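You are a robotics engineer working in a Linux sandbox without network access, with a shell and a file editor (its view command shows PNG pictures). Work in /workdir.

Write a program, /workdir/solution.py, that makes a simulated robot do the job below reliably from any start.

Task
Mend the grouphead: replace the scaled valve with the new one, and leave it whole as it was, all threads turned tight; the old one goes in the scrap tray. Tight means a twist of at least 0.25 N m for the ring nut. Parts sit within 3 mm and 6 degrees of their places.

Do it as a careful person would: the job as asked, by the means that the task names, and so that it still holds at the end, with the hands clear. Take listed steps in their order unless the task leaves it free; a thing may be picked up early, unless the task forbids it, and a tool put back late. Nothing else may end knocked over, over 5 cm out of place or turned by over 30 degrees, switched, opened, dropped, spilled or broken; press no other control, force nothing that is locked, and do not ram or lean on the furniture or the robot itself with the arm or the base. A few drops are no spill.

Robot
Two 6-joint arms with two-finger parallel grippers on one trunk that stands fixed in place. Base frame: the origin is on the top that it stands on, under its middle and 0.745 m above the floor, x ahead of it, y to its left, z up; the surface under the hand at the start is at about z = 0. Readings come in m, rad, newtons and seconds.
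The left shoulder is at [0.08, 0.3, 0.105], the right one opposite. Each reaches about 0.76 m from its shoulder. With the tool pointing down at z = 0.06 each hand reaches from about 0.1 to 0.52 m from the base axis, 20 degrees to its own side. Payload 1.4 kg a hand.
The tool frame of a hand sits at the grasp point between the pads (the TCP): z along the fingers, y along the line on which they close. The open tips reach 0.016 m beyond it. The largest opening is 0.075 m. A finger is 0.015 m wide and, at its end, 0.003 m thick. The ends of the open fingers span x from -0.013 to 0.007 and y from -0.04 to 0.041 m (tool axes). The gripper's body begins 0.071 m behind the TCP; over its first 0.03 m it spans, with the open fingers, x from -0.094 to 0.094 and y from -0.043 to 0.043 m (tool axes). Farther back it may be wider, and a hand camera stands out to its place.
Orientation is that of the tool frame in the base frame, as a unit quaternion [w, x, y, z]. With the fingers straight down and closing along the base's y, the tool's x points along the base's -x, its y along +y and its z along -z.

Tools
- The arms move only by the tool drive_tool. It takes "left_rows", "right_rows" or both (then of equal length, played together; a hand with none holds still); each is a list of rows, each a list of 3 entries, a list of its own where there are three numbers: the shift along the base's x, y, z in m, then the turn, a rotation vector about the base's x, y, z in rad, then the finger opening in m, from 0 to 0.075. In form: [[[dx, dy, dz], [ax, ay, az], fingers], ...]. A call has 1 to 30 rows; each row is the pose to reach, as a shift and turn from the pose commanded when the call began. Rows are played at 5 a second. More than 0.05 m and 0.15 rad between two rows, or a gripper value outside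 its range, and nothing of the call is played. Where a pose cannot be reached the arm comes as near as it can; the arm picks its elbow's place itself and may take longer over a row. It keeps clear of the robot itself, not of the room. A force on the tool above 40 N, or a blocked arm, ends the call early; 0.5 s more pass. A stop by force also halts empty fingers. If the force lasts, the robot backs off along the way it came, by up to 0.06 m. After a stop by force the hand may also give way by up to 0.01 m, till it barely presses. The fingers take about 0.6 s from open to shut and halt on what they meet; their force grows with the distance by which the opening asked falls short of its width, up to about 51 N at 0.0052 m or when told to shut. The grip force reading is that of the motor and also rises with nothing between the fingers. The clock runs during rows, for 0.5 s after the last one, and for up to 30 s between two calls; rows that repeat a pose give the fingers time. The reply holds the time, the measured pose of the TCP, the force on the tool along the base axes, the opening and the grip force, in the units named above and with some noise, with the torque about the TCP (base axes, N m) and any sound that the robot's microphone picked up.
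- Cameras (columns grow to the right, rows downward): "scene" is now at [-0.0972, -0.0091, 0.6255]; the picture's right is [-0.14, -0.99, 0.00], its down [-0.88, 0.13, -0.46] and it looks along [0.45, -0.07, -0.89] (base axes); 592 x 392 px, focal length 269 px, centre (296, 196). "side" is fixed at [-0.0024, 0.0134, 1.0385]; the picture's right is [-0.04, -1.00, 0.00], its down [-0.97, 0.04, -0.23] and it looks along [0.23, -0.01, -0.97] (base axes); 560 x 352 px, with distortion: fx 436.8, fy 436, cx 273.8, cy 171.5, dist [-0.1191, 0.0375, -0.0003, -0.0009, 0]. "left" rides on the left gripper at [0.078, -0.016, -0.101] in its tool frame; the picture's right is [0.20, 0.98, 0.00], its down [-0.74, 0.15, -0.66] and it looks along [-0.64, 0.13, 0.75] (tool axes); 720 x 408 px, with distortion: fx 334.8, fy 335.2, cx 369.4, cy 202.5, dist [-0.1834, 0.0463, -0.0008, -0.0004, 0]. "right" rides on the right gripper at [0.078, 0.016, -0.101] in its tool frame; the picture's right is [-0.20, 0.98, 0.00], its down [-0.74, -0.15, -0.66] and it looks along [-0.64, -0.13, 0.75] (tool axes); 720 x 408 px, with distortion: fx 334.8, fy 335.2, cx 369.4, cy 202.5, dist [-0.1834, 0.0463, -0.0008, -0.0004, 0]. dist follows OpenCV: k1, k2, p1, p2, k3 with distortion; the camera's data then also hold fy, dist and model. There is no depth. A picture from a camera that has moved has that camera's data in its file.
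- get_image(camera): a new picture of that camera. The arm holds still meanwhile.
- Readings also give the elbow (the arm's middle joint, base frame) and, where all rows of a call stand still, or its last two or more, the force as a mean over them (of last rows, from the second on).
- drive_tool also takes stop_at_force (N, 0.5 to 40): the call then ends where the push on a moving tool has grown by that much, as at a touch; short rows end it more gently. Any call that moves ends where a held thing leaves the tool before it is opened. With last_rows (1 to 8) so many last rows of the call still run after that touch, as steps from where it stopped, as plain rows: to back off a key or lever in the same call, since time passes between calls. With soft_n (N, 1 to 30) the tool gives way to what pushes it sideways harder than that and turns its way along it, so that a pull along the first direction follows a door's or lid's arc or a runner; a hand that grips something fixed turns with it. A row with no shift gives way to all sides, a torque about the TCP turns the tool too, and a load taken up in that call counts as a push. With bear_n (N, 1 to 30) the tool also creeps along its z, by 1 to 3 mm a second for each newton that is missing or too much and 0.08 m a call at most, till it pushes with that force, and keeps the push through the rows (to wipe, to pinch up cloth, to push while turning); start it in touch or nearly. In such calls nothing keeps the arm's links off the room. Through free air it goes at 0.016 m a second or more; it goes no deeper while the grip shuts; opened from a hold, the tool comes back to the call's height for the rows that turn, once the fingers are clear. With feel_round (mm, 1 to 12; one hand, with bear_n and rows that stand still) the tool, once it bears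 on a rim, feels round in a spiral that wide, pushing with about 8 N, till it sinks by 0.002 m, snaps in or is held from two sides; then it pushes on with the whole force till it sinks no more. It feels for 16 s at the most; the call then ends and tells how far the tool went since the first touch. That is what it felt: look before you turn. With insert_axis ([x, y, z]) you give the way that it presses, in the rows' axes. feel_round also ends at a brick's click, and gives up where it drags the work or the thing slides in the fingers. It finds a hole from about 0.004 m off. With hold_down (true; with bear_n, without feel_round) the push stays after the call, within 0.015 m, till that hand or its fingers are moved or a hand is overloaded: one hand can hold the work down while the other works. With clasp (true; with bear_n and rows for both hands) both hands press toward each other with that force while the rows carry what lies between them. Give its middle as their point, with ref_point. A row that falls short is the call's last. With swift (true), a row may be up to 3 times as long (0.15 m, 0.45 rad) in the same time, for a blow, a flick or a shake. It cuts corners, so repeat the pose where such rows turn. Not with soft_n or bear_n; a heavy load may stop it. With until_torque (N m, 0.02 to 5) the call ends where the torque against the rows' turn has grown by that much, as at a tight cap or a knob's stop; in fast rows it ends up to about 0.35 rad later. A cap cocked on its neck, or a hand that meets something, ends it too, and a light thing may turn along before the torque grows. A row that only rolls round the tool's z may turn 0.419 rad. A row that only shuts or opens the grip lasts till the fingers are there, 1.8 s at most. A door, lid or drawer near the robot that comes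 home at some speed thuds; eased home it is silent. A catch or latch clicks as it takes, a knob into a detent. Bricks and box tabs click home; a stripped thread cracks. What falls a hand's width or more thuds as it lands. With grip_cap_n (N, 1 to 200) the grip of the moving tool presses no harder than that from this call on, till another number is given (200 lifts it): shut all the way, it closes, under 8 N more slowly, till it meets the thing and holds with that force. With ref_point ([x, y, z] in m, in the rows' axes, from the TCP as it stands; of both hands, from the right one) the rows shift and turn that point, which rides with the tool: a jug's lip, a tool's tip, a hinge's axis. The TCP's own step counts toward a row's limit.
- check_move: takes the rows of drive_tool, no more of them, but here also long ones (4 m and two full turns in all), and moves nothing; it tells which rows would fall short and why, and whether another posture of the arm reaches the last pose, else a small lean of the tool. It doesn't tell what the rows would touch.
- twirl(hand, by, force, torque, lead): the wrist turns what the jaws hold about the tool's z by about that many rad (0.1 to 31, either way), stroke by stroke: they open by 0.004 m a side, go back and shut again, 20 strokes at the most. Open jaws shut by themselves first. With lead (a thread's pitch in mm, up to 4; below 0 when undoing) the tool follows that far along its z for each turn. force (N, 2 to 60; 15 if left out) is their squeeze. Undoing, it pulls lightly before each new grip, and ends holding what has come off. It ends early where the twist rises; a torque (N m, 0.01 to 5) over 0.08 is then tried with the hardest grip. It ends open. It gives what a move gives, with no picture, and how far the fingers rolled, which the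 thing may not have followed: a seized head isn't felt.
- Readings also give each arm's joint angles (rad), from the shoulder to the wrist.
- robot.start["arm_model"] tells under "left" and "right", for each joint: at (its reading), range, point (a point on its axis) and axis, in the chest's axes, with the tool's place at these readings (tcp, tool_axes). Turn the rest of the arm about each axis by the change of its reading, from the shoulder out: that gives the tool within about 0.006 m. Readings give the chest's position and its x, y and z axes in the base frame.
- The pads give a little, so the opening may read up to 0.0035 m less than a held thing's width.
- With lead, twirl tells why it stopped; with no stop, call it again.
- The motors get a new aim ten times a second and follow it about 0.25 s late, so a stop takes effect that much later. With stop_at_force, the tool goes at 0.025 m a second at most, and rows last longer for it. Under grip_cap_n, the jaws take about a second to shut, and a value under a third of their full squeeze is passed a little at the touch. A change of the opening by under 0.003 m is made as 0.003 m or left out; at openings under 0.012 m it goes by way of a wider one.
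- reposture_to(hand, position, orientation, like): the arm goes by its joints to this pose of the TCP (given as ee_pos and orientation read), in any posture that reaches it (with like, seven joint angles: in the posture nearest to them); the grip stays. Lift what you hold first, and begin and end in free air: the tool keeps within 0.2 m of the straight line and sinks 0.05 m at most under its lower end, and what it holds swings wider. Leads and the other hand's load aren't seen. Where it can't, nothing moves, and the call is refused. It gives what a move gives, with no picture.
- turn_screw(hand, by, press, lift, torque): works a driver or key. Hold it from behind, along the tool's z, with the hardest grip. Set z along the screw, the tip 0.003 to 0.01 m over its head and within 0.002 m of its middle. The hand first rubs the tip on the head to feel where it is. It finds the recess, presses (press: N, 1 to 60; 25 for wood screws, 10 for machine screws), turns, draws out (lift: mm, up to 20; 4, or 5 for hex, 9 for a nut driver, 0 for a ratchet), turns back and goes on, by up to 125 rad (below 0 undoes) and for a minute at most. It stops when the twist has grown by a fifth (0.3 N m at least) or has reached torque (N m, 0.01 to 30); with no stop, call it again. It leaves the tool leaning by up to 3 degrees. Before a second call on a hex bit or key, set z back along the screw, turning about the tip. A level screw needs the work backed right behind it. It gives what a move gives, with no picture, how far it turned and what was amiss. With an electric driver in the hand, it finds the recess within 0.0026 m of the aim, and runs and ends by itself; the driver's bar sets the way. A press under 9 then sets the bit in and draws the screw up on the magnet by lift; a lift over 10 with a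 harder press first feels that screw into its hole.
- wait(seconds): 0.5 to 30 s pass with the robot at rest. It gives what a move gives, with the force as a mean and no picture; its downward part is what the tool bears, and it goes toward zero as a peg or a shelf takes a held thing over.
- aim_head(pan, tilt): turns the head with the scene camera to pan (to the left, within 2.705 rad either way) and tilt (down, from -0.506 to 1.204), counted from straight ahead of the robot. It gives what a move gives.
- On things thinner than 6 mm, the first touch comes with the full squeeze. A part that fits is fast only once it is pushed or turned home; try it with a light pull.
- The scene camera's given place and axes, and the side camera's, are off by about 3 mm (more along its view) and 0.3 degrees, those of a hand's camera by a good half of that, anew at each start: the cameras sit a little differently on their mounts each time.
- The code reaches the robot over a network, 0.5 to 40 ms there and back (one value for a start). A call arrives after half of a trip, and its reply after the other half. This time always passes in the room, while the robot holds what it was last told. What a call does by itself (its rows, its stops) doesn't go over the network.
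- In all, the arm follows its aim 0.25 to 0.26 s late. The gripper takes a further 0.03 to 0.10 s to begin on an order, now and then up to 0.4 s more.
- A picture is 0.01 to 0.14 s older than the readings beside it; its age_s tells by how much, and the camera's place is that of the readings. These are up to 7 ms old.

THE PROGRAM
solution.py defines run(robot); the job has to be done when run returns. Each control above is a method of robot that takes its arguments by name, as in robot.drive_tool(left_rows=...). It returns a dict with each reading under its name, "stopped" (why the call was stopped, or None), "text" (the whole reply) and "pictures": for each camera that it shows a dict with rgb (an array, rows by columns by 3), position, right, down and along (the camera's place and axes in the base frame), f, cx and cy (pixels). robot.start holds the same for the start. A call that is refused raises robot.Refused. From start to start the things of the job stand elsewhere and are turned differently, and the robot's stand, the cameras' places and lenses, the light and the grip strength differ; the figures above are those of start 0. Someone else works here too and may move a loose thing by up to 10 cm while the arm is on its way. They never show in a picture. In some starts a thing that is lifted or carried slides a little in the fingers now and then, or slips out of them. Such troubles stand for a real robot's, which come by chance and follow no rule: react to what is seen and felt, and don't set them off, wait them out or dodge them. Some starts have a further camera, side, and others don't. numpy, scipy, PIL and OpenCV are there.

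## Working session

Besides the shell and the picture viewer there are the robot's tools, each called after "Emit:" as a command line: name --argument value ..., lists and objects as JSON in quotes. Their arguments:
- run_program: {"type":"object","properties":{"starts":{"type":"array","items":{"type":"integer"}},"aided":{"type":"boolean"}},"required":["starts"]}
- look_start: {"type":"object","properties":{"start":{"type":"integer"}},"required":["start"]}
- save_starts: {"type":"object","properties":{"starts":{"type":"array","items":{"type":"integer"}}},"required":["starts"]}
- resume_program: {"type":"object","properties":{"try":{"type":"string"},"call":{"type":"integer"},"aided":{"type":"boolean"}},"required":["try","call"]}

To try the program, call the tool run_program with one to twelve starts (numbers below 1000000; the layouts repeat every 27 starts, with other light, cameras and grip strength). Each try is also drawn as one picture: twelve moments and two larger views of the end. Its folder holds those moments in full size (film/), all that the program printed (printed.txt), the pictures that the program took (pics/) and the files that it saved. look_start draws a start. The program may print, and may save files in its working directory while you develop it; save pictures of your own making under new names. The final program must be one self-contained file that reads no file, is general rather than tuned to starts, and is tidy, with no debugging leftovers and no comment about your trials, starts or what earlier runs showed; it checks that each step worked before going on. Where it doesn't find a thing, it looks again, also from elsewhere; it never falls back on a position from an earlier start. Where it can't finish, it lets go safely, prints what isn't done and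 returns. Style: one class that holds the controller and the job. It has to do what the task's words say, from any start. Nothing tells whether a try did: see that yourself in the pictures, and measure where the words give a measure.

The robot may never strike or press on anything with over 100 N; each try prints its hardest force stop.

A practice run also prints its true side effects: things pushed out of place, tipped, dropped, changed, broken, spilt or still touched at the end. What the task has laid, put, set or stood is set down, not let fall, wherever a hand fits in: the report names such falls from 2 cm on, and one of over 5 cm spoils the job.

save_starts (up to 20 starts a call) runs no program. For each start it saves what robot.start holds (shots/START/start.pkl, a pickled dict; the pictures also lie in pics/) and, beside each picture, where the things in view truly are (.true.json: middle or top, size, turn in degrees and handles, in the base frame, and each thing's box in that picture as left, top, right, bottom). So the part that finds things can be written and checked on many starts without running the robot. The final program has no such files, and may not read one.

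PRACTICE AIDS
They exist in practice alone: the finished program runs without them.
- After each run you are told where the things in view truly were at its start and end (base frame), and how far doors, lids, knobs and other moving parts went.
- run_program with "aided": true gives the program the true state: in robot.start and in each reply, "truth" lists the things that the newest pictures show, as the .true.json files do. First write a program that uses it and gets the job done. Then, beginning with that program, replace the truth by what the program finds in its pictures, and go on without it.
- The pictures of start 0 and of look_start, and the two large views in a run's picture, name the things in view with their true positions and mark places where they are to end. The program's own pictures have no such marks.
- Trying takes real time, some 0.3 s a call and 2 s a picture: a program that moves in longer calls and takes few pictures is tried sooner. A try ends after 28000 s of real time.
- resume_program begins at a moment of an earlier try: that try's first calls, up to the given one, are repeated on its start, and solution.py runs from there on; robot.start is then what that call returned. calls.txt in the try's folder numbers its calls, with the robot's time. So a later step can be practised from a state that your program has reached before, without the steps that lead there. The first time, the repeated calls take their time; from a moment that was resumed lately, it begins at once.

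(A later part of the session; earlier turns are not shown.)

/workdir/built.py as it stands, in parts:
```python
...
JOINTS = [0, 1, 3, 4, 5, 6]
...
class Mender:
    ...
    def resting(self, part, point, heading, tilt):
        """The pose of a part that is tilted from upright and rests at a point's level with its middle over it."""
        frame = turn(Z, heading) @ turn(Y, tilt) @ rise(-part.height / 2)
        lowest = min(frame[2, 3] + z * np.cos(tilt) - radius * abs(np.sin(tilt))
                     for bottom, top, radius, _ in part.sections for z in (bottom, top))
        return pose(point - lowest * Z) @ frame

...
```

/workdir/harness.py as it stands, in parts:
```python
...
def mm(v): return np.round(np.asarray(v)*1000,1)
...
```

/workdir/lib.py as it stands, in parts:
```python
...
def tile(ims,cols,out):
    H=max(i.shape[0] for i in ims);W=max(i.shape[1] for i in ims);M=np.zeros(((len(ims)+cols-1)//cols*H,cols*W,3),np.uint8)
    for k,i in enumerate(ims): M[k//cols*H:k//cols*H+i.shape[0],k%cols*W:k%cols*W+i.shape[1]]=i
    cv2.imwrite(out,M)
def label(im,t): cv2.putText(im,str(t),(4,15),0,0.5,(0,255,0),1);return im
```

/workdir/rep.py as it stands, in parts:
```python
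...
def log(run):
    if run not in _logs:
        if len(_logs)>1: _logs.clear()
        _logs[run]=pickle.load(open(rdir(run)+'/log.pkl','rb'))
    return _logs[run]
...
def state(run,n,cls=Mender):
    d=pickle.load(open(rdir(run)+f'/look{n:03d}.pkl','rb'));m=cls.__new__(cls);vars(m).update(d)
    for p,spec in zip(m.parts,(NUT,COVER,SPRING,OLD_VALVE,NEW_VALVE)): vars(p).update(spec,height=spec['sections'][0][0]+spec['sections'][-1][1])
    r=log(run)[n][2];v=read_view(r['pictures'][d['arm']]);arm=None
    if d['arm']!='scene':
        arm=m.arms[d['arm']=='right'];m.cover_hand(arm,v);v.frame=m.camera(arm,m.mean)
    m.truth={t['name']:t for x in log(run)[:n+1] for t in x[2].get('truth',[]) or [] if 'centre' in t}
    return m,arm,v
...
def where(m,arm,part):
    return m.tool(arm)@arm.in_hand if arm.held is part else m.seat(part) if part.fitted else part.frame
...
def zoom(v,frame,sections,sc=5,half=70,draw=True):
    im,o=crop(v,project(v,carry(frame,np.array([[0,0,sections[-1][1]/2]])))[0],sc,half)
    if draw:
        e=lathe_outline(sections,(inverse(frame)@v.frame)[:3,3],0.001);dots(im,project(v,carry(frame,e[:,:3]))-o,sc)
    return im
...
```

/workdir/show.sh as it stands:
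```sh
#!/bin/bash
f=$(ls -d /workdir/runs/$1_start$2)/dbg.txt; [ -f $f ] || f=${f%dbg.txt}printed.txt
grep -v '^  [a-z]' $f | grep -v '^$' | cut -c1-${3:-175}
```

View /workdir/runs/024_start105/film.png

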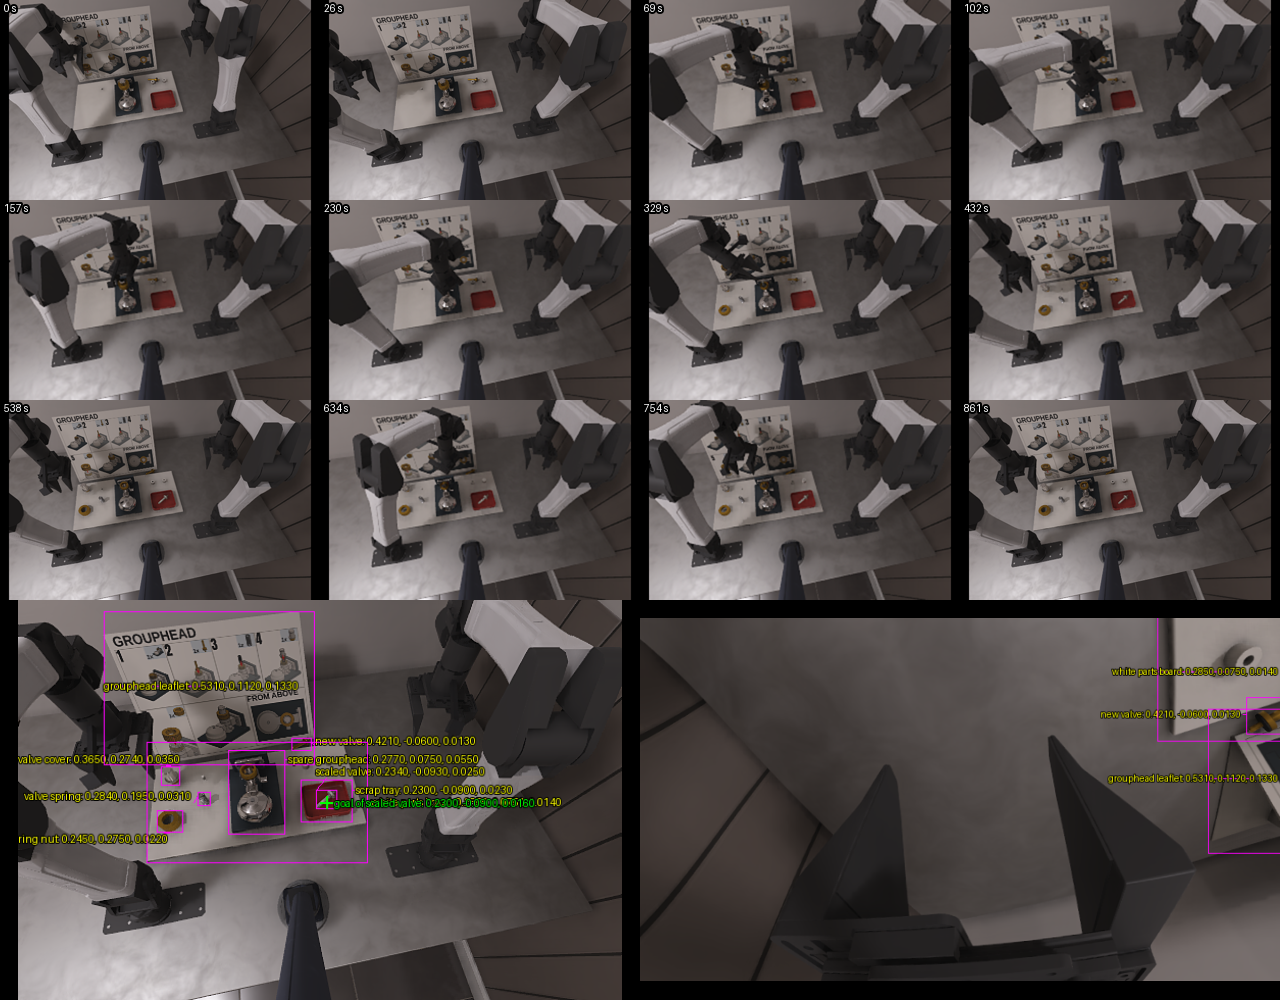

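```bash
cd /workdir; sed -n '/step 197/,/near 244/p' runs/024_start105/dbg.txt | cut -c1-170; sed -n '200,212p;224,236p' runs/024_start105/calls.txt | cut -c1-200; cat lib.py | head -60
```

```text
== step 197 put_in new valve
 plan new valve none 1.7s
 plan new valve: left cost 5.44 lean 66 pitch 33 gape 0.038 tip 0.0015 inhand [-48.   -0.   35.8] 5.6s
 plan new valve: left cost 9.63 lean 89 pitch 12 gape 0.038 tip 0.005 inhand [-50.   -0.   16.8] 2.7s
  look 201 left ok=True found [39. 25.] [0.95 0.96] jump [ 0.6 -0.2 -1.9] [0.2 0.  0.1] head [-0.4 -0.   1.8]
 confirm 201 new valve 91/98 moved [-0.5 -0.3 -0.3] before err [ 0.8 -1.1  0.7] tilt 101/99 after err [ 0.2 -1.4  0.4] tilt 100/99
  settle 206 n=5 miss [-0.1  0.4 -3.2]
  settle 207 n=1 miss [-0.7 -0.1  1.1]
 lower 208 None n=1 miss [-0.6 -0.5 15. ] F [4.7, -4.7, 4.3]
Mishap: the fingers missed the new valve
  look 217 right ok=True found [57. 65.] [1.   0.83] jump [-0.2  0.3  0.1] [-0.  0.  0.] head [ 0.3 -0.1  2.9]
  look 219 right ok=True found [50. 26.] [0.96 0.96] jump [-0.2 -0.1  0.6] [-0.   0.1  0.1] head [-0.  -0.1  3. ]
 near 219 new valve [358. -74.  25.] merit 1.24 [363.5 -67.4  21.3] err [ 0.8 -0.9  0.3] tilt 101/99 21s
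 plan new valve none 1.3s
 plan new valve: left cost 5.45 lean 66 pitch 33 gape 0.038 tip 0.0015 inhand [-48.   -0.   35.8] 4.3s
 plan new valve: left cost 10.06 lean 72 pitch 29 gape 0.038 tip 0.0015 inhand [-49.   -0.   30.6] 3.3s
  look 223 left ok=True found [42. 16.] [1. 1.] jump [-0.1  0.  -1.6] [0.2 0.1 0.1] head [0.1 0.1 2.4]
 confirm 223 new valve 84/94 moved [-0.8 -1.2 -0. ] before err [ 0.8 -0.9  0.3] tilt 101/99 after err [-0.  -2.1  0.3] tilt 100/99
  settle 226 n=3 miss [-0.6  0.9 -0.8]
  settle 229 n=3 miss [-0.  -0.  -2.2]
 lower 231 None n=2 miss [ 1.7 -1.3  6.2] F [2.1, -2.0, 0.9]
   !! 234 drive_tool ['stopped in row 2 (left hand): the held thing left the tool; the commanded pose is now the measured one']
Mishap: the new valve slipped out of the fingers
  look 242 right ok=True found [36. 63.] [0.92 0.88] jump [ 0.3  0.1 -0.1] [-0.1 -0.2  0. ] head [ 0.3 -0.3  1. ]
  look 244 right ok=False found [39. 11.] [0.95 0.69] jump [ 0.8 -0.9 -0.1] [-0.3 -0.1  0.1] head [ 0.6 -0.3  2. ]
 near 244 new valve [404. -42.  25.] merit 1.15 [426.5 -60.6  12.3] err [ 2.8 -0.8 -0.7] tilt 90/82 72s
200 391.5 s drive_tool
201 391.5 s get_image
202 393.1 s drive_tool
203 394.0 s drive_tool
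204 395.0 s drive_tool
205 395.9 s drive_tool
206 396.8 s drive_tool
207 397.9 s drive_tool
208 398.9 s drive_tool
209 399.8 s drive_tool
210 400.7 s drive_tool
211 401.6 s drive_tool
212 403.1 s drive_tool
224 439.1 s drive_tool
225 440.1 s drive_tool
226 441.0 s drive_tool
227 442.3 s drive_tool
228 443.2 s drive_tool
229 444.1 s drive_tool
230 445.1 s drive_tool
231 446.0 s drive_tool
232 446.9 s drive_tool
233 449.0 s drive_tool
234 450.3 s drive_tool
235 451.4 s drive_tool
236 453.1 s drive_tool
import glob,pickle,json
_src=''.join(open(f).read() for f in sorted(glob.glob('/workdir/src/*.py')));import linecache;linecache.cache['built']=(len(_src),None,_src.splitlines(True),'built');exec(compile(_src,'built','exec'))
np.set_printoptions(precision=4,suppress=True,linewidth=200)
def start(n): return pickle.load(open(f'/workdir/shots/{n}/start.pkl','rb'))
def truth(n): return {t['name']:t for f in glob.glob(f'/workdir/shots/{n}/pics/*.true.json') for t in json.load(open(f))['things'] if 'centre' in t}
def bgr(view,sc=2,g=0.75): return cv2.resize((255*(view.rgb[...,::-1]/255.)**g).astype(np.uint8),None,fx=sc,fy=sc,interpolation=cv2.INTER_CUBIC)
def dots(im,px,sc=2,col=(0,255,0)):
    for p in px:
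        x,y=np.round((p+.5)*sc-.5).astype(int)
        if 0<=y<im.shape[0]-1 and 0<=x<im.shape[1]-1: im[y:y+2,x:x+2]=col
    return im
def tile(ims,cols,out):
    H=max(i.shape[0] for i in ims);W=max(i.shape[1] for i in ims);M=np.zeros(((len(ims)+cols-1)//cols*H,cols*W,3),np.uint8)
    for k,i in enumerate(ims): M[k//cols*H:k//cols*H+i.shape[0],k%cols*W:k%cols*W+i.shape[1]]=i
    cv2.imwrite(out,M)
def label(im,t): cv2.putText(im,str(t),(4,15),0,0.5,(0,255,0),1);return im
```

```bash
cd /workdir; for s in 56 59 75 78 83 86 102; do echo "#### $s"; ./show.sh 024 $s 160 | sed -n '/put_in new/,/put_in valve spring/p' | grep -v 'none'; done
```

```text
#### 56
== step 214 put_in new valve
 plan new valve: left cost 5.66 lean 61 pitch 38 gape 0.038 tip 0.0015 inhand [-46.6   0.   41.8] 8.4s
 plan new valve: right cost 9.92 lean 124 pitch 9 gape 0.038 tip 0.005 inhand [ 45.    0.  -16.1] 4.2s
 confirm 217 new valve 75/99 moved [ 0.4  0.9 -0. ] before err [-0.6 -1.   0.7] tilt 115/115 after err [-0.1 -0.   0.7] tilt 115/115
 lower 225 None n=1 miss [ 1.   1.  14.3] F [-0.8, -0.3, 0.6]
Mishap: the fingers missed the new valve
 near 235 new valve [398. -56.  25.] merit 1.09 [408.4 -55.8  17.3] err [ 0.  -0.1  0.3] tilt 115/115 75s
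 plan new valve: left cost 5.67 lean 61 pitch 38 gape 0.038 tip 0.0015 inhand [-46.6   0.   41.8] 19.8s
 plan new valve: right cost 10.57 lean 135 pitch 20 gape 0.038 tip 0.005 inhand [ 39.5   0.  -23.4] 7.3s
 confirm 238 new valve 63/96 moved [0.1 0.2 0.1] before err [ 0.  -0.1  0.3] tilt 115/115 after err [0.2 0.  0.4] tilt 115/115
 lower 244 None n=3 miss [0.4 0.1 3.9] F [1.4, 1.5, 6.2]
 held 249 new valve seen 0.53 foot [-0.1 -0.3  0.5] before err [1.  2.  0.4] tilt 99/99 after err [0.9 1.6 0.4] tilt 100/99
 lower 252 new valve n=2 miss [ 0.2 -0.1  1.1] F [-3.2, -2.1, 5.8]
 plan new valve: left cost 4.79 lean 66 pitch 33 gape 0.038 tip 0.0015 inhand [-48.   -0.   35.8] 2.8s
 confirm 259 new valve 84/103 moved [-2.2 -2.7  1.2] before err [ 2.2 -0.1 -0. ] tilt 99/99 after err [ 0.  -2.7  1.1] tilt 99/99
 lower 265 None n=2 miss [-0.2  0.2  3. ] F [1.7, -1.9, 5.2]
 held 271 new valve seen 0.78 foot [-0.1 -0.8 -1. ] before err [-0.1 -0.8  0. ] tilt 1/0 after err [-0.1 -1.  -1. ] tilt 1/0
 held 273 new valve seen 0.71 foot [ 0.3 -0.1 -0.5] before err [-0.3 -0.9 -1. ] tilt 0/1 after err [-0.2 -1.  -1.5] tilt 0/1
 lower 284 new valve n=9 miss [-0.5 -1.9  0.8] F [0.0, -0.2, 1.1]
 on_stack 289 new valve views 1 merit 0.66 [-0.  -0.2  2.5] err [-0.6  0.2  2.5] tilt 1/0
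== step 289 put_in valve spring
#### 59
== step 164 put_in new valve
 plan new valve: right cost 5.29 lean 61 pitch 38 gape 0.038 tip 0.0015 inhand [-46.6   0.   41.8] 6.2s
 plan new valve: left cost 12.20 lean 129 pitch 31 gape 0.022 tip 0.0015 inhand [ 33.3   0.  -13.1] 3.3s
 confirm 168 new valve 66/96 moved [ 0.7 -0.8  0.4] before err [ 2.   0.9 -1.3] tilt 98/99 after err [ 2.6  0.1 -0.9] tilt 98/99
 lower 174 None n=3 miss [-0.2 -0.3  3.6] F [2.3, -0.8, 6.8]
 held 180 new valve seen 0.45 foot [ 0.4 -0.   1.7] before err [-1.5 -0.3 -0.9] tilt 100/100 after err [-1.1 -0.3  0.5] tilt 100/100
 lower 184 new valve n=2 miss [ 1.9 -1.5  0.9] F [1.5, 0.1, 9.6]
 plan new valve: right cost 4.75 lean 61 pitch 38 gape 0.038 tip 0.0015 inhand [-46.6   0.   41.8] 1.8s
 confirm 192 new valve 83/101 moved [1.4 2.9 1.2] before err [-0.1 -1.5 -0. ] tilt 99/99 after err [1.3 1.4 1.2] tilt 99/99
 lower 197 None n=3 miss [0.9 2.4 2.4] F [-0.6, 0.8, 6.1]
 held 203 new valve seen 0.42 foot [ 0.   0.2 -0.8] before err [ 1.  -0.1  2. ] tilt 0/0 after err [ 1.2 -0.1  1.2] tilt 0/0
 held 206 new valve seen 0.39 foot [-0.3  0.6 -0.2] before err [ 1.  -0.6  1.3] tilt 1/1 after err [ 0.8 -0.2  1.1] tilt 1/1
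 lower 217 new valve n=9 miss [-0.5  0.9  0.3] F [3.8, 1.5, 3.5]
 on_stack 222 new valve views 1 merit 0.41 [-5.3 -6.3 30.8] err [ 2.7 -5.4 30.2] tilt 12/0
 on_stack 227 new valve views 2 merit 0.79 [ 1.4  0.6 -0.1] err [ 1.8  0.6 -0.1] tilt 1/0
 near 234 new valve [290. 120.  25.] merit 0.13 [320.5 106.6  33.7] err [ 21.8  31.6 -57.3] tilt 96/0 41s
 near 237 new valve [320.  30.  25.] merit 0.19 [346.8  27.6  35.7] err [ 48.  -47.4 -55.3] tilt 97/0 82s
 near 244 new valve [260.  30.  25.] merit 0.15 [269.   35.4  43.7] err [-29.8 -39.6 -47.3] tilt 103/0 62s
 near 251 new valve [260. 120.  25.] merit 0.12 [280.3 119.5  42.9] err [-18.5  44.5 -48.1] tilt 105/0 68s
 near 255 new valve [380.  60.  25.] merit 0.18 [367.7  71.1  39.9] err [ 69.   -3.9 -51.1] tilt 1/0 73s
 near 258 new valve [380.  90.  25.] merit 0.11 [370.6  82.5  18.1] err [ 71.9   7.5 -72.9] tilt 97/0 46s
 near 263 new valve [380.  30.  25.] merit 0.08 [376.7  49.2  21.1] err [ 77.9 -25.8 -69.9] tilt 99/0 60s
 near 268 new valve [380. 120.  25.] merit 0.06 [371.6 100.7  21.9] err [ 72.9  25.7 -69.1] tilt 101/0 70s
 near 271 new valve [410.  60.  25.] merit 0.21 [428.8  71.7   9.1] err [130.   -3.3 -81.9] tilt 96/0 61s
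 near 274 new valve [410.  90.  25.] merit 0.22 [439.5  94.5   9. ] err [140.7  19.5 -82. ] tilt 97/0 40s
 near 280 new valve [410.  30.  25.] merit 0.16 [427.4  26.8   4.8] err [128.6 -48.2 -86.2] tilt 98/0 52s
 near 286 new valve [410. 120.  25.] merit 0.09 [436.5 108.2   1.2] err [137.7  33.2 -89.8] tilt 96/0 66s
 near 291 new valve [290. 210.  25.] merit 0.13 [298.8 190.5  21.9] err [  0.  115.5 -69.1] tilt 101/0 58s
== step 291 put_in valve spring
#### 75
== step 168 put_in new valve
 plan new valve: left cost 4.72 lean 61 pitch 38 gape 0.038 tip 0.0015 inhand [-46.6   0.   41.7] 1.7s
 confirm 172 new valve 86/99 moved [ 0.5 -0.8  0.5] before err [ 1.5 -0.6 -0. ] tilt 99/99 after err [ 2.1 -1.4  0.5] tilt 99/99
 lower 183 None n=3 miss [ 0.1 -0.6  4.7] F [1.7, -5.3, 1.8]
 held 189 new valve seen 0.71 foot [-0.3 -0.3  0. ] before err [-0.3  0.1 -0.1] tilt 1/0 after err [-0.5  0.  -0. ] tilt 1/0
 held 191 new valve seen 0.79 foot [-0.3 -0.9 -0.1] before err [-0.4 -0.1  0.2] tilt 0/1 after err [-0.5 -0.5  0.2] tilt 1/1
 lower 201 new valve n=7 miss [-0.3 -1.  -0.7] F [-1.9, -0.3, 2.7]
 on_stack 206 new valve views 1 merit 0.56 [ 3.4 -2.1 10.3] err [ 1.4  0.5 10.2] tilt 5/0
 on_stack 210 new valve views 2 merit 0.83 [0.4 0.7 0.5] err [0.9 1.1 0.5] tilt 1/0
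 near 215 new valve [304.  96.  25.] merit 0.00 [304.   96.   57.7] err [-48.2 -23.7 -33.3] tilt 0/0 13s
 near 218 new valve [350. 150.  25.] merit 0.14 [370.1 162.   36.6] err [ 17.8  42.3 -54.4] tilt 96/0 26s
 near 220 new valve [350.  90.  25.] merit 0.30 [369.7  90.6  36.1] err [ 17.4 -29.1 -54.9] tilt 103/0 44s
 near 223 new valve [380. 150.  25.] merit 0.20 [401.4 167.1  35.3] err [ 49.1  47.4 -55.7] tilt 98/0 62s
 near 226 new valve [380.  90.  25.] merit 0.27 [392.1  64.2  36.2] err [ 39.9 -55.5 -54.8] tilt 102/0 42s
 near 232 new valve [320. 180.  25.] merit 0.15 [313.4 162.1  28.5] err [-38.9  42.4 -62.5] tilt 87/0 46s
 near 235 new valve [440. 120.  25.] merit 0.18 [421.8 128.2  23.1] err [ 69.5   8.6 -67.9] tilt 100/0 77s
 near 237 new valve [440. 150.  25.] merit 0.17 [418.5 160.   20.3] err [ 66.2  40.4 -70.7] tilt 98/0 54s
 near 240 new valve [440.  90.  25.] merit 0.19 [417.3  80.1  39.3] err [ 65.  -39.5 -51.7] tilt 101/0 64s
 near 246 new valve [440. 180.  25.] merit 0.16 [427.9 161.5  38.2] err [ 75.7  41.9 -52.8] tilt 97/0 79s
 near 252 new valve [470. 120.  25.] merit 0.18 [489.9 118.2   7.6] err [137.6  -1.5 -83.4] tilt 97/0 88s
 near 257 new valve [350. 240.  25.] merit 0.17 [338.7 228.2  27.1] err [-13.5 108.5 -63.9] tilt 97/0 64s
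 near 262 new valve [470. 150.  25.] merit 0.16 [491.5 179.    8.9] err [139.3  59.3 -82.1] tilt 108/0 51s
 near 268 new valve [470.  90.  25.] merit 0.17 [488.7  91.7   8.1] err [136.5 -28.  -82.9] tilt 96/0 51s
 near 273 new valve [320.   0.  25.] merit 0.39 [308.7  -4.9  23. ] err [ -43.6 -124.6  -68. ] tilt 98/0 53s
 near 276 new valve [470. 180.  25.] merit 0.12 [485.6 167.3   9.2] err [133.3  47.6 -81.8] tilt 101/0 50s
 near 281 new valve [290.   0.  25.] merit 0.34 [309.9  -6.4  21. ] err [ -42.4 -126.   -70. ] tilt 100/0 47s
 near 285 new valve [260.   0.  25.] merit 0.45 [255.8  -9.   23.6] err [ -96.5 -128.7  -67.4] tilt 99/0 34s
== step 285 put_in valve spring
#### 78
== step 157 put_in new valve
 plan new valve: left cost 5.06 lean 66 pitch 33 gape 0.038 tip 0.0015 inhand [-48.   -0.   36.3] 3.9s
 confirm 161 new valve 79/89 moved [-1.3 -1.1  0.2] before err [ 1.1 -1.1 -0. ] tilt 100/99 after err [-0.2 -2.2  0.2] tilt 99/99
 lower 169 None n=3 miss [ 0.3 -1.3  2.1] F [-0.2, 0.1, 5.5]
 held 175 new valve seen 0.76 foot [ 0.8  0.8 -2.2] before err [ 0.2 -1.   1.9] tilt 1/1 after err [ 0.8 -0.5 -0.3] tilt 1/1
 held 176 new valve seen 0.71 foot [0.3 0.8 0. ] before err [ 0.7 -0.4 -0.3] tilt 1/1 after err [ 0.9 -0.  -0.3] tilt 2/1
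 lower 187 new valve n=8 miss [ 0.2 -0.5 -0.7] F [-3.0, -0.3, 2.1]
 on_stack 192 new valve views 1 merit 0.43 [ 1.6  7.  42.6] err [ 6.5  8.  42.2] tilt 10/0
 on_stack 196 new valve views 2 merit 0.95 [ 0.3  1.  -0.1] err [ 0.3  1.  -0.1] tilt 1/0
== step 196 put_in valve spring
#### 83
== step 165 put_in new valve
 plan new valve: left cost 5.66 lean 61 pitch 38 gape 0.038 tip 0.0015 inhand [-46.6   0.   41.8] 11.3s
 plan new valve: right cost 9.83 lean 124 pitch 9 gape 0.038 tip 0.005 inhand [ 45.    0.  -16.4] 3.4s
 confirm 168 new valve 76/99 moved [ 0.3  0.4 -0. ] before err [ 0.4 -1.   1. ] tilt 115/115 after err [ 0.7 -0.5  1. ] tilt 115/115
 lower 176 None n=3 miss [-0.8 -0.4  3.7] F [5.9, 4.7, 5.1]
 held 181 new valve seen 0.53 foot [-0.  -0.1  0.6] before err [ 0.6 -1.9  1.8] tilt 100/99 after err [ 0.6 -2.1  2. ] tilt 100/99
 lower 185 new valve n=2 miss [ 1.  -0.6  4.5] F [-2.4, -1.4, 6.2]
 plan new valve: left cost 4.79 lean 66 pitch 33 gape 0.038 tip 0.0015 inhand [-48.   -0.   35.8] 1.5s
 confirm 192 new valve 86/103 moved [-2.6 -1.   0.7] before err [ 2.  -2.6 -0. ] tilt 99/99 after err [-0.6 -3.6  0.6] tilt 100/99
 lower 197 None n=2 miss [ 1.1 -1.8  4.3] F [0.0, 0.3, 2.9]
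 held 203 new valve seen 0.61 foot [-0.1 -2.4 -0.3] before err [-0.   0.4 -1.2] tilt 0/0 after err [-0.  -1.  -1.6] tilt 1/0
 held 205 new valve seen 0.64 foot [-0.  -1.   0.2] before err [-0.1 -1.  -0.9] tilt 0/1 after err [-0.1 -1.5 -0.7] tilt 1/1
 lower 219 new valve n=10 miss [ 0.6 -2.  -1. ] F [-0.3, -0.6, 1.0]
 on_stack 224 new valve views 1 merit 0.60 [-5.6  1.  10.2] err [-2.7  1.9 10. ] tilt 6/0
 on_stack 228 new valve views 2 merit 0.84 [3.  3.6 1.1] err [1.6 2.7 1. ] tilt 4/0
 near 232 new valve [290. 150.  25.] merit 0.18 [314.9 145.8  36.2] err [ 13.9  23.6 -54.8] tilt 96/0 38s
 near 234 new valve [320. 150.  25.] merit 0.19 [319.  150.7  36. ] err [ 18.   28.5 -55. ] tilt 103/0 54s
 near 237 new valve [290.  90.  25.] merit 0.28 [314.6 101.2  36.6] err [ 13.6 -21.  -54.4] tilt 99/0 46s
 near 239 new valve [320.  90.  25.] merit 0.34 [319.3  99.3  34.9] err [ 18.3 -22.9 -56.1] tilt 97/0 50s
 near 244 new valve [260. 180.  25.] merit 0.13 [276.6 165.7  37.1] err [-24.4  43.5 -53.9] tilt 97/0 83s
 near 248 new valve [380. 120.  25.] merit 0.22 [369.7 135.2  45.8] err [ 68.7  13.  -45.2] tilt 0/0 50s
 near 251 new valve [380. 150.  25.] merit 0.12 [391.2 161.6  21.4] err [ 90.2  39.4 -69.6] tilt 101/0 50s
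 near 258 new valve [380.  90.  25.] merit 0.11 [376.1 101.7  17.4] err [ 75.1 -20.5 -73.6] tilt 98/0 75s
 near 263 new valve [380. 180.  25.] merit 0.14 [353.5 181.2  54.5] err [ 52.5  59.  -36.5] tilt 1/0 77s
 near 266 new valve [410. 120.  25.] merit 0.21 [430.1 115.6   9.4] err [129.1  -6.6 -81.6] tilt 101/0 56s
 near 268 new valve [410. 150.  25.] merit 0.23 [382.1 145.9  23.3] err [ 81.1  23.7 -67.7] tilt 105/0 33s
 near 271 new valve [410.  90.  25.] merit 0.19 [380.5  88.2  19.8] err [ 79.5 -34.  -71.2] tilt 102/0 47s
 near 276 new valve [290. 240.  25.] merit 0.20 [299.8 239.2  23.2] err [ -1.2 117.  -67.8] tilt 100/0 54s
 near 279 new valve [410. 180.  25.] merit 0.12 [423.8 173.7  11. ] err [122.8  51.5 -80. ] tilt 101/0 37s
 near 284 new valve [290. -30.  25.] merit 0.20 [282.4 -14.1  25.4] err [ -18.6 -136.3  -65.6] tilt 102/0 48s
 plan new valve: left cost 0.81 lean 5 pitch 3 gape 0.038 tip None inhand [ 5.2  0.  57.8] 0.6s
 confirm 287 new valve 28/37 moved [-0.6 -0.8 -0. ] before err [1.6 2.7 1. ] tilt 4/0 after err [1.  1.8 1. ] tilt 4/0
 held 294 new valve seen 0.62 foot [ 3.2 -2.5  0. ] before err [-0.6  1.5  0.3] tilt 0/3 after err [1.1 0.2 0.3] tilt 4/3
 held 296 new valve seen 0.79 foot [ 3.1 -2.   0.8] before err [ 1.1  0.6 -0.2] tilt 0/0 after err [ 2.7 -0.2  0.5] tilt 4/0
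 lower 303 new valve n=3 miss [-1.3  1.  24.7] F [3.7, -3.3, 6.7]
 lower 306 new valve n=1 miss [ 0.4 -0.3 24.4] F [1.8, -1.6, 8.7]
 lower 309 new valve n=1 miss [ 0.3 -0.2 24.8] F [-1.9, 0.8, 3.3]
 lower 312 new valve n=1 miss [ 0.3 -0.3 24.3] F [0.4, -0.3, 7.8]
Mishap: the new valve does not go down
 held 316 new valve seen 0.69 foot [ 1.2 -0.5 -0.5] before err [ 3.5 -0.3  0.6] tilt 1/5 after err [ 4.  -0.4  0.1] tilt 1/5
 held 317 new valve seen 0.71 foot [-0.   0.2 -0.4] before err [ 4.  -0.4  0.1] tilt 1/5 after err [ 3.9 -0.3 -0.3] tilt 1/5
 lower 322 new valve n=4 miss [ 0.3 -0.1 22.9] F [3.4, -2.2, 8.6]
 lower 325 new valve n=1 miss [-0.   0.  23.1] F [-1.7, 1.9, 2.1]
 lower 328 new valve n=1 miss [-0.1  0.  22.9] F [-3.6, 2.7, 2.3]
 lower 331 new valve n=1 miss [ 0.1 -0.1 22.7] F [-1.8, 2.0, 4.4]
Mishap: the new valve does not go down
 held 335 new valve seen 0.62 foot [ 0.7 -0.4 -0.4] before err [ 3.8  1.1 -0.4] tilt 0/6 after err [ 4.3  0.8 -0.8] tilt 0/6
 held 336 new valve seen 0.60 foot [-0.3  0.   0.2] before err [ 4.2  0.6 -0.7] tilt 0/6 after err [ 4.1  0.7 -0.6] tilt 0/6
 lower 345 new valve n=6 miss [ 1.5 -1.  22.7] F [4.0, -1.9, 5.9]
 lower 348 new valve n=1 miss [-0.  -0.  22.4] F [-1.5, 2.0, 4.0]
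 lower 354 new valve n=4 miss [ 0.7  0.  -0.3] F [3.7, -1.1, 2.4]
 on_stack 359 new valve views 1 merit 0.65 [-0.4  1.7  1.3] err [-0.3  2.3  1.3] tilt 1/0
== step 359 put_in valve spring
#### 86
== step 172 put_in new valve
 plan new valve: right cost 5.28 lean 61 pitch 38 gape 0.038 tip 0.0015 inhand [-46.6   0.   41.8] 12.1s
 plan new valve: right cost 11.75 lean 112 pitch 18 gape 0.038 tip 0.005 inhand [-37.1   0.    0.2] 7.2s
 confirm 175 new valve 88/107 moved [-2.3 -1.   0.2] before err [ 2.1  0.7 -1.2] tilt 98/99 after err [-0.2 -0.3 -1. ] tilt 98/99
 lower 182 None n=3 miss [ 0.2 -0.4  5.7] F [-1.4, -0.2, 6.6]
 held 188 new valve seen 0.63 foot [-1.   0.2 -0.8] before err [ 1.6 -0.2  5.2] tilt 100/100 after err [0.6 0.  4.5] tilt 100/100
 lower 191 new valve n=2 miss [ 0.2 -0.5  2.6] F [7.1, 1.2, 8.7]
 plan new valve: right cost 4.72 lean 61 pitch 38 gape 0.038 tip 0.0015 inhand [-46.6   0.   41.8] 1.3s
 confirm 196 new valve 85/100 moved [ 0.7 -0.   0.3] before err [ 1.2 -1.5 -0. ] tilt 99/99 after err [ 1.9 -1.5  0.3] tilt 99/99
 lower 200 None n=2 miss [-0.6 -1.3  2.6] F [-6.1, 1.4, 13.3]
 held 206 new valve seen 0.39 foot [-0.4  0.7 -0.2] before err [-0.4  0.6 -0.7] tilt 1/1 after err [-0.6  0.8 -0.9] tilt 1/1
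 held 206 new valve seen 0.55 foot [ 12.2 -14.8   2.4] before err [-0.4  0.6 -0.7] tilt 1/1 after err [ 5.1 -6.4 -0.3] tilt 20/1
 held 206 new valve seen 0.52 foot [ 11.6 -14.1   2.3] before err [-0.4  0.6 -0.7] tilt 1/1 after err [ 5.  -6.2 -0. ] tilt 19/1
 held 206 new valve seen 0.51 foot [-17.7  20.8  10.6] before err [-0.4  0.6 -0.7] tilt 1/1 after err [-8.5 10.   6.4] tilt 28/1
 held 206 new valve seen 0.52 foot [-17.8  21.   10.7] before err [-0.4  0.6 -0.7] tilt 1/1 after err [-8.6 10.1  6.4] tilt 28/1
 held 208 new valve seen 0.33 foot [ 0.6 -0.8  0.2] before err [-1.1  0.7 -0.8] tilt 0/1 after err [-0.7 -0.  -0.5] tilt 0/1
 held 208 new valve seen 0.63 foot [ 13.5 -16.4   2.9] before err [-1.1  0.7 -0.8] tilt 0/1 after err [ 5.  -7.1  0. ] tilt 21/1
 held 208 new valve seen 0.67 foot [ 13.1 -15.7   2.8] before err [-1.1  0.7 -0.8] tilt 0/1 after err [ 5.  -6.9  0.2] tilt 20/1
 held 208 new valve seen 0.52 foot [-17.6  20.8  11.3] before err [-1.1  0.7 -0.8] tilt 0/1 after err [-9.2 10.1  6.7] tilt 29/1
 lower 222 new valve n=9 miss [ 0.   1.3 -0.9] F [4.7, 1.1, 0.9]
 on_stack 227 new valve views 1 merit 0.64 [-0.8  2.5 40.4] err [ 4.4 -3.  39.4] tilt 15/0
 on_stack 232 new valve views 2 merit 0.87 [0.3 0.2 0.3] err [-0.5  0.1  0.3] tilt 0/0
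== step 232 put_in valve spring
#### 102
== step 168 put_in new valve
 plan new valve: left cost 4.75 lean 61 pitch 39 gape 0.038 tip 0.0015 inhand [-46.6   0.   41.9] 3.4s
 confirm 172 new valve 82/98 moved [ 0.7 -0.2  0.3] before err [2.3 0.2 0. ] tilt 99/99 after err [ 3.  -0.1  0.3] tilt 99/99
 lower 178 None n=2 miss [ 0.4 -0.7  3.9] F [1.5, -5.6, 6.6]
 held 184 new valve seen 0.61 foot [-0.3 -0.5 -0.8] before err [ 0.9 -0.5  1.1] tilt 1/2 after err [ 0.7 -0.5  0.3] tilt 0/2
 held 186 new valve seen 0.59 foot [-0.1 -0.9 -0.3] before err [0.3 0.2 0.6] tilt 0/2 after err [ 0.2 -0.2  0.4] tilt 1/2
 lower 199 new valve n=10 miss [ 0.7 -1.7 -0.4] F [1.2, 1.5, 3.1]
 on_stack 204 new valve views 1 merit 0.48 [-5.4  0.6 10.5] err [-1.6  0.1 10.2] tilt 8/0
 on_stack 208 new valve views 2 merit 0.76 [2.  3.6 0.6] err [1.3 1.9 0.6] tilt 3/0
 near 213 new valve [350.  90.  25.] merit 0.12 [370.5 102.9  35.8] err [ 16.5 -27.4 -55.2] tilt 100/0 25s
 near 215 new valve [380.  90.  25.] merit 0.18 [402.5  80.1  35.6] err [ 48.5 -50.3 -55.4] tilt 99/0 41s
 near 221 new valve [350. 180.  25.] merit 0.13 [341.7 170.5  30.7] err [-12.3  40.2 -60.3] tilt 93/0 78s
 near 224 new valve [320.  90.  25.] merit 0.20 [330.8 100.5  37. ] err [-23.2 -29.8 -54. ] tilt 99/0 63s
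 near 229 new valve [320. 180.  25.] merit 0.15 [329.5 171.7  28.3] err [-24.5  41.3 -62.7] tilt 85/0 51s
 near 233 new valve [410. 180.  25.] merit 0.13 [388.4 189.7  41.2] err [ 34.4  59.3 -49.8] tilt 99/0 80s
 near 238 new valve [290. 180.  25.] merit 0.18 [262.4 180.5  32.3] err [-91.6  50.1 -58.7] tilt 87/0 64s
 near 242 new valve [440. 120.  25.] merit 0.12 [418.8 132.6  40.1] err [ 64.8   2.3 -50.9] tilt 2/0 64s
 near 245 new valve [440. 150.  25.] merit 0.11 [422.8 144.2  22.6] err [ 68.8  13.9 -68.4] tilt 101/0 53s
 near 248 new valve [440.  90.  25.] merit 0.08 [416.4  79.3  38.5] err [ 62.4 -51.  -52.5] tilt 95/0 51s
 near 253 new valve [440. 180.  25.] merit 0.12 [406.  189.4  53.6] err [ 52.   59.  -37.4] tilt 1/0 72s
 near 259 new valve [470. 120.  25.] merit 0.17 [491.4 116.8   7.6] err [137.4 -13.5 -83.4] tilt 97/0 63s
 near 265 new valve [470. 150.  25.] merit 0.17 [491.8 128.    7.2] err [137.8  -2.3 -83.8] tilt 101/0 67s
 near 271 new valve [470.  90.  25.] merit 0.15 [489.5  73.4  -1.8] err [135.5 -56.9 -92.8] tilt 96/0 69s
 near 277 new valve [470. 180.  25.] merit 0.14 [494.6 157.    8.8] err [140.6  26.6 -82.2] tilt 92/0 61s
 near 281 new valve [350. 270.  25.] merit 0.14 [365.6 241.   22.7] err [ 11.6 110.7 -68.3] tilt 100/0 54s
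== step 281 put_in valve spring
```

```bash
cd /workdir; cat > t1.py <<'E'
from rep import *
import sys
def calls(run,a,b,hand):
    L=log(run)
    for n in range(a,b+1):
        name,k,r=L[n]
        if name!='drive_tool': print(n,name);continue
        rows=k[hand+'_rows']
        print(n,len(rows),'cmd',mm(rows[-1][0]),np.round(rows[-1][1],3),'pos',mm(r[hand+'_ee_pos']),'J',np.array(r[hand+'_joint angles'])[JOINTS],'F',r[hand+'_ft_force'],'open',r[hand+'_opening'])
if __name__=='__main__':
    calls((24,105),202,209,'left');print();calls((24,105),226,235,'left');print();calls((24,56),220,226,'right')
    m,arm,v=state((24,105),201);print(arm.chain.limits)
E
python t1.py
```

```text
202 3 cmd [ -3.8  -0.4 -22.2] [0.024 0.007 0.034] pos [367.5 -54.3  57.5] J [ 0.874  0.838  0.888  1.321  1.396 -1.056] F [0.4, 1.3, 1.9] open 0.0379
203 2 cmd [-0.5 -0.6 13.5] [-0.021 -0.013  0.034] pos [365.8 -54.4  57.9] J [ 0.878  0.836  0.89   1.318  1.401 -1.018] F [2.6, -2.7, 1.0] open 0.0379
204 2 cmd [0.6 1.  0.5] [ 0.005 -0.005  0.011] pos [365.9 -53.3  56.3] J [ 0.878  0.836  0.897  1.312  1.408 -1.009] F [4.0, -4.2, 0.9] open 0.0379
205 2 cmd [ 0.1 -0.1  1.9] [-0.003 -0.003 -0.   ] pos [365.9 -53.2  56.4] J [ 0.878  0.836  0.897  1.312  1.41  -1.009] F [-0.5, 0.4, -1.4] open 0.0379
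206 2 cmd [-1.3 -2.4 -0.2] [-0.013  0.009 -0.027] pos [366.2 -53.7  58.6] J [ 0.878  0.833  0.895  1.314  1.405 -1.018] F [3.4, -3.2, 1.3] open 0.0379
207 3 cmd [  0.3  -1.4 -18.1] [-0.007 -0.    -0.036] pos [365.5 -54.6  44.6] J [ 0.88   0.81   0.99   1.236  1.398 -1.054] F [1.4, 0.2, 0.5] open 0.0379
208 2 cmd [-0.   0.8 -9. ] [ 0.004 -0.001 -0.025] pos [365.6 -54.9  44.6] J [ 0.88   0.799  1.009  1.22   1.396 -1.072] F [4.7, -4.7, 4.3] open 0.0379
209 2 cmd [1.  1.  6.4] [ 0.001 -0.007  0.016] pos [365.8 -54.5  45.1] J [ 0.88   0.799  1.005  1.223  1.398 -1.072] F [-2.9, 3.1, -0.5] open 0.0379

226 2 cmd [ 3.4 -3.4  1.8] [-0.015 -0.016  0.   ] pos [367.8 -48.9  58.2] J [ 0.777  0.627  1.267  1.009  1.147 -1.103] F [0.2, 0.8, -0.9] open 0.0379
227 4 cmd [  0.1  -0.1 -31. ] [0.002 0.031 0.002] pos [369.9 -50.2  43.9] J [ 0.773  0.627  1.328  0.93   1.138 -1.103] F [-0.4, -0.1, 0.9] open 0.0379
228 2 cmd [ 1.5  3.4 -3.9] [ 0.025 -0.     0.027] pos [369.7 -48.   37.9] J [ 0.773  0.639  1.33   0.929  1.148 -1.087] F [-2.3, 0.6, 0.8] open 0.0379
229 2 cmd [ 1.5 -1.5 13.9] [-0.022 -0.022 -0.   ] pos [370.  -48.5  38.7] J [ 0.773  0.635  1.332  0.925  1.148 -1.08 ] F [2.2, -1.9, 0.0] open 0.0379
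230 2 cmd [ 0.7 -0.7 -6.1] [-0.006 -0.006 -0.   ] pos [371.6 -49.4  37.1] J [ 0.773  0.637  1.339  0.909  1.148 -1.08 ] F [2.8, -1.7, 1.3] open 0.0379
231 2 cmd [-0.2 -0.  -1.4] [-0.     0.003  0.008] pos [371.8 -49.5  36.4] J [ 0.773  0.637  1.342  0.904  1.148 -1.08 ] F [2.1, -2.0, 0.9] open 0.0379
232 2 cmd [ 0.6 -2.3  0.7] [ 0.002  0.006 -0.015] pos [371.  -50.2  36.4] J [ 0.775  0.637  1.342  0.906  1.15  -1.08 ] F [-1.0, 0.6, -0.6] open 0.0379
233 2 cmd [0. 0. 0.] [0. 0. 0.] pos [372.2 -50.4  38.9] J [ 0.773  0.637  1.33   0.915  1.148 -1.08 ] F [-2.2, 1.9, 1.1] open 0.0062
234 6 cmd [ 0.7 -0.7 50.2] [-0.009 -0.009  0.   ] pos [372.6 -49.5  47.1] J [ 0.771  0.634  1.302  0.949  1.15  -1.082] F [0.3, -0.3, -0.4] open 0.0
235 2 cmd [0. 0. 0.] [0. 0. 0.] pos [372.7 -49.4  47.3] J [ 0.771  0.634  1.302  0.951  1.15  -1.082] F [-0.2, 1.0, -0.7] open 0.04

220 3 cmd [  0.7  -1.  -25.1] [-0.015 -0.001  0.113] pos [427.5 -49.   24.8] J [0.576 0.81  1.077 1.157 1.599 0.339] F [-0.4, -0.5, -0.3] open 0.038
221 2 cmd [1.5 1.  1.6] [ 0.004 -0.006  0.   ] pos [427.8 -48.4  24.7] J [0.578 0.81  1.075 1.155 1.6   0.339] F [-2.2, -2.1, -0.9] open 0.038
222 2 cmd [ 2.1  2.  11.7] [ 0.013 -0.027 -0.051] pos [429.4 -47.2  25. ] J [0.578 0.808 1.077 1.148 1.606 0.37 ] F [3.0, 1.7, 0.2] open 0.038
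223 2 cmd [-1.8  0.5  2. ] [0.018 0.011 0.106] pos [429.  -49.1  25.6] J [0.578 0.806 1.077 1.148 1.593 0.284] F [3.7, 1.8, 0.0] open 0.038
224 2 cmd [-0.4  2.   1.3] [ 0.007  0.    -0.045] pos [428.9 -46.9  27.6] J [0.578 0.803 1.077 1.148 1.59  0.316] F [3.3, 2.1, -0.4] open 0.038
225 2 cmd [ -0.   -4.3 -16.4] [-0.041  0.017 -0.033] pos [429.8 -47.   26.8] J [0.579 0.805 1.077 1.147 1.604 0.344] F [-0.8, -0.3, 0.6] open 0.038
226 2 cmd [ 0.4 -0.5  5.7] [ 0.013 -0.011  0.007] pos [430.5 -47.5  26.9] J [0.576 0.803 1.077 1.147 1.602 0.344] F [-1.1, 0.8, -0.2] open 0.038
[[-2.5831  3.0194]
 [-1.5359  2.0595]
 [ 0.0349  3.0543]
 [-1.5359  1.5359]
 [ 0.0349  3.1067]
 [-2.0595  2.0595]]
```

```bash
cd /workdir; cat > t2.py <<'E'
from rep import *
ims=[]
for run,n in (((24,105),201),((24,105),223),((24,105),244),((24,83),294),((24,83),296),((24,83),316)):
    m,arm,v=state(run,n);p=m.new_valve
    f=where(m,arm,p)
    if f is None: f=m.resting(p,np.array([0.4265,-0.0606,0]),0,1.7)
    ims.append(label(zoom(v,f,p.sections,sc=3,half=75),f'{run} {n}'))
tile(ims,3,'o.png')
E
python t2.py
```

```text
(no output)
```

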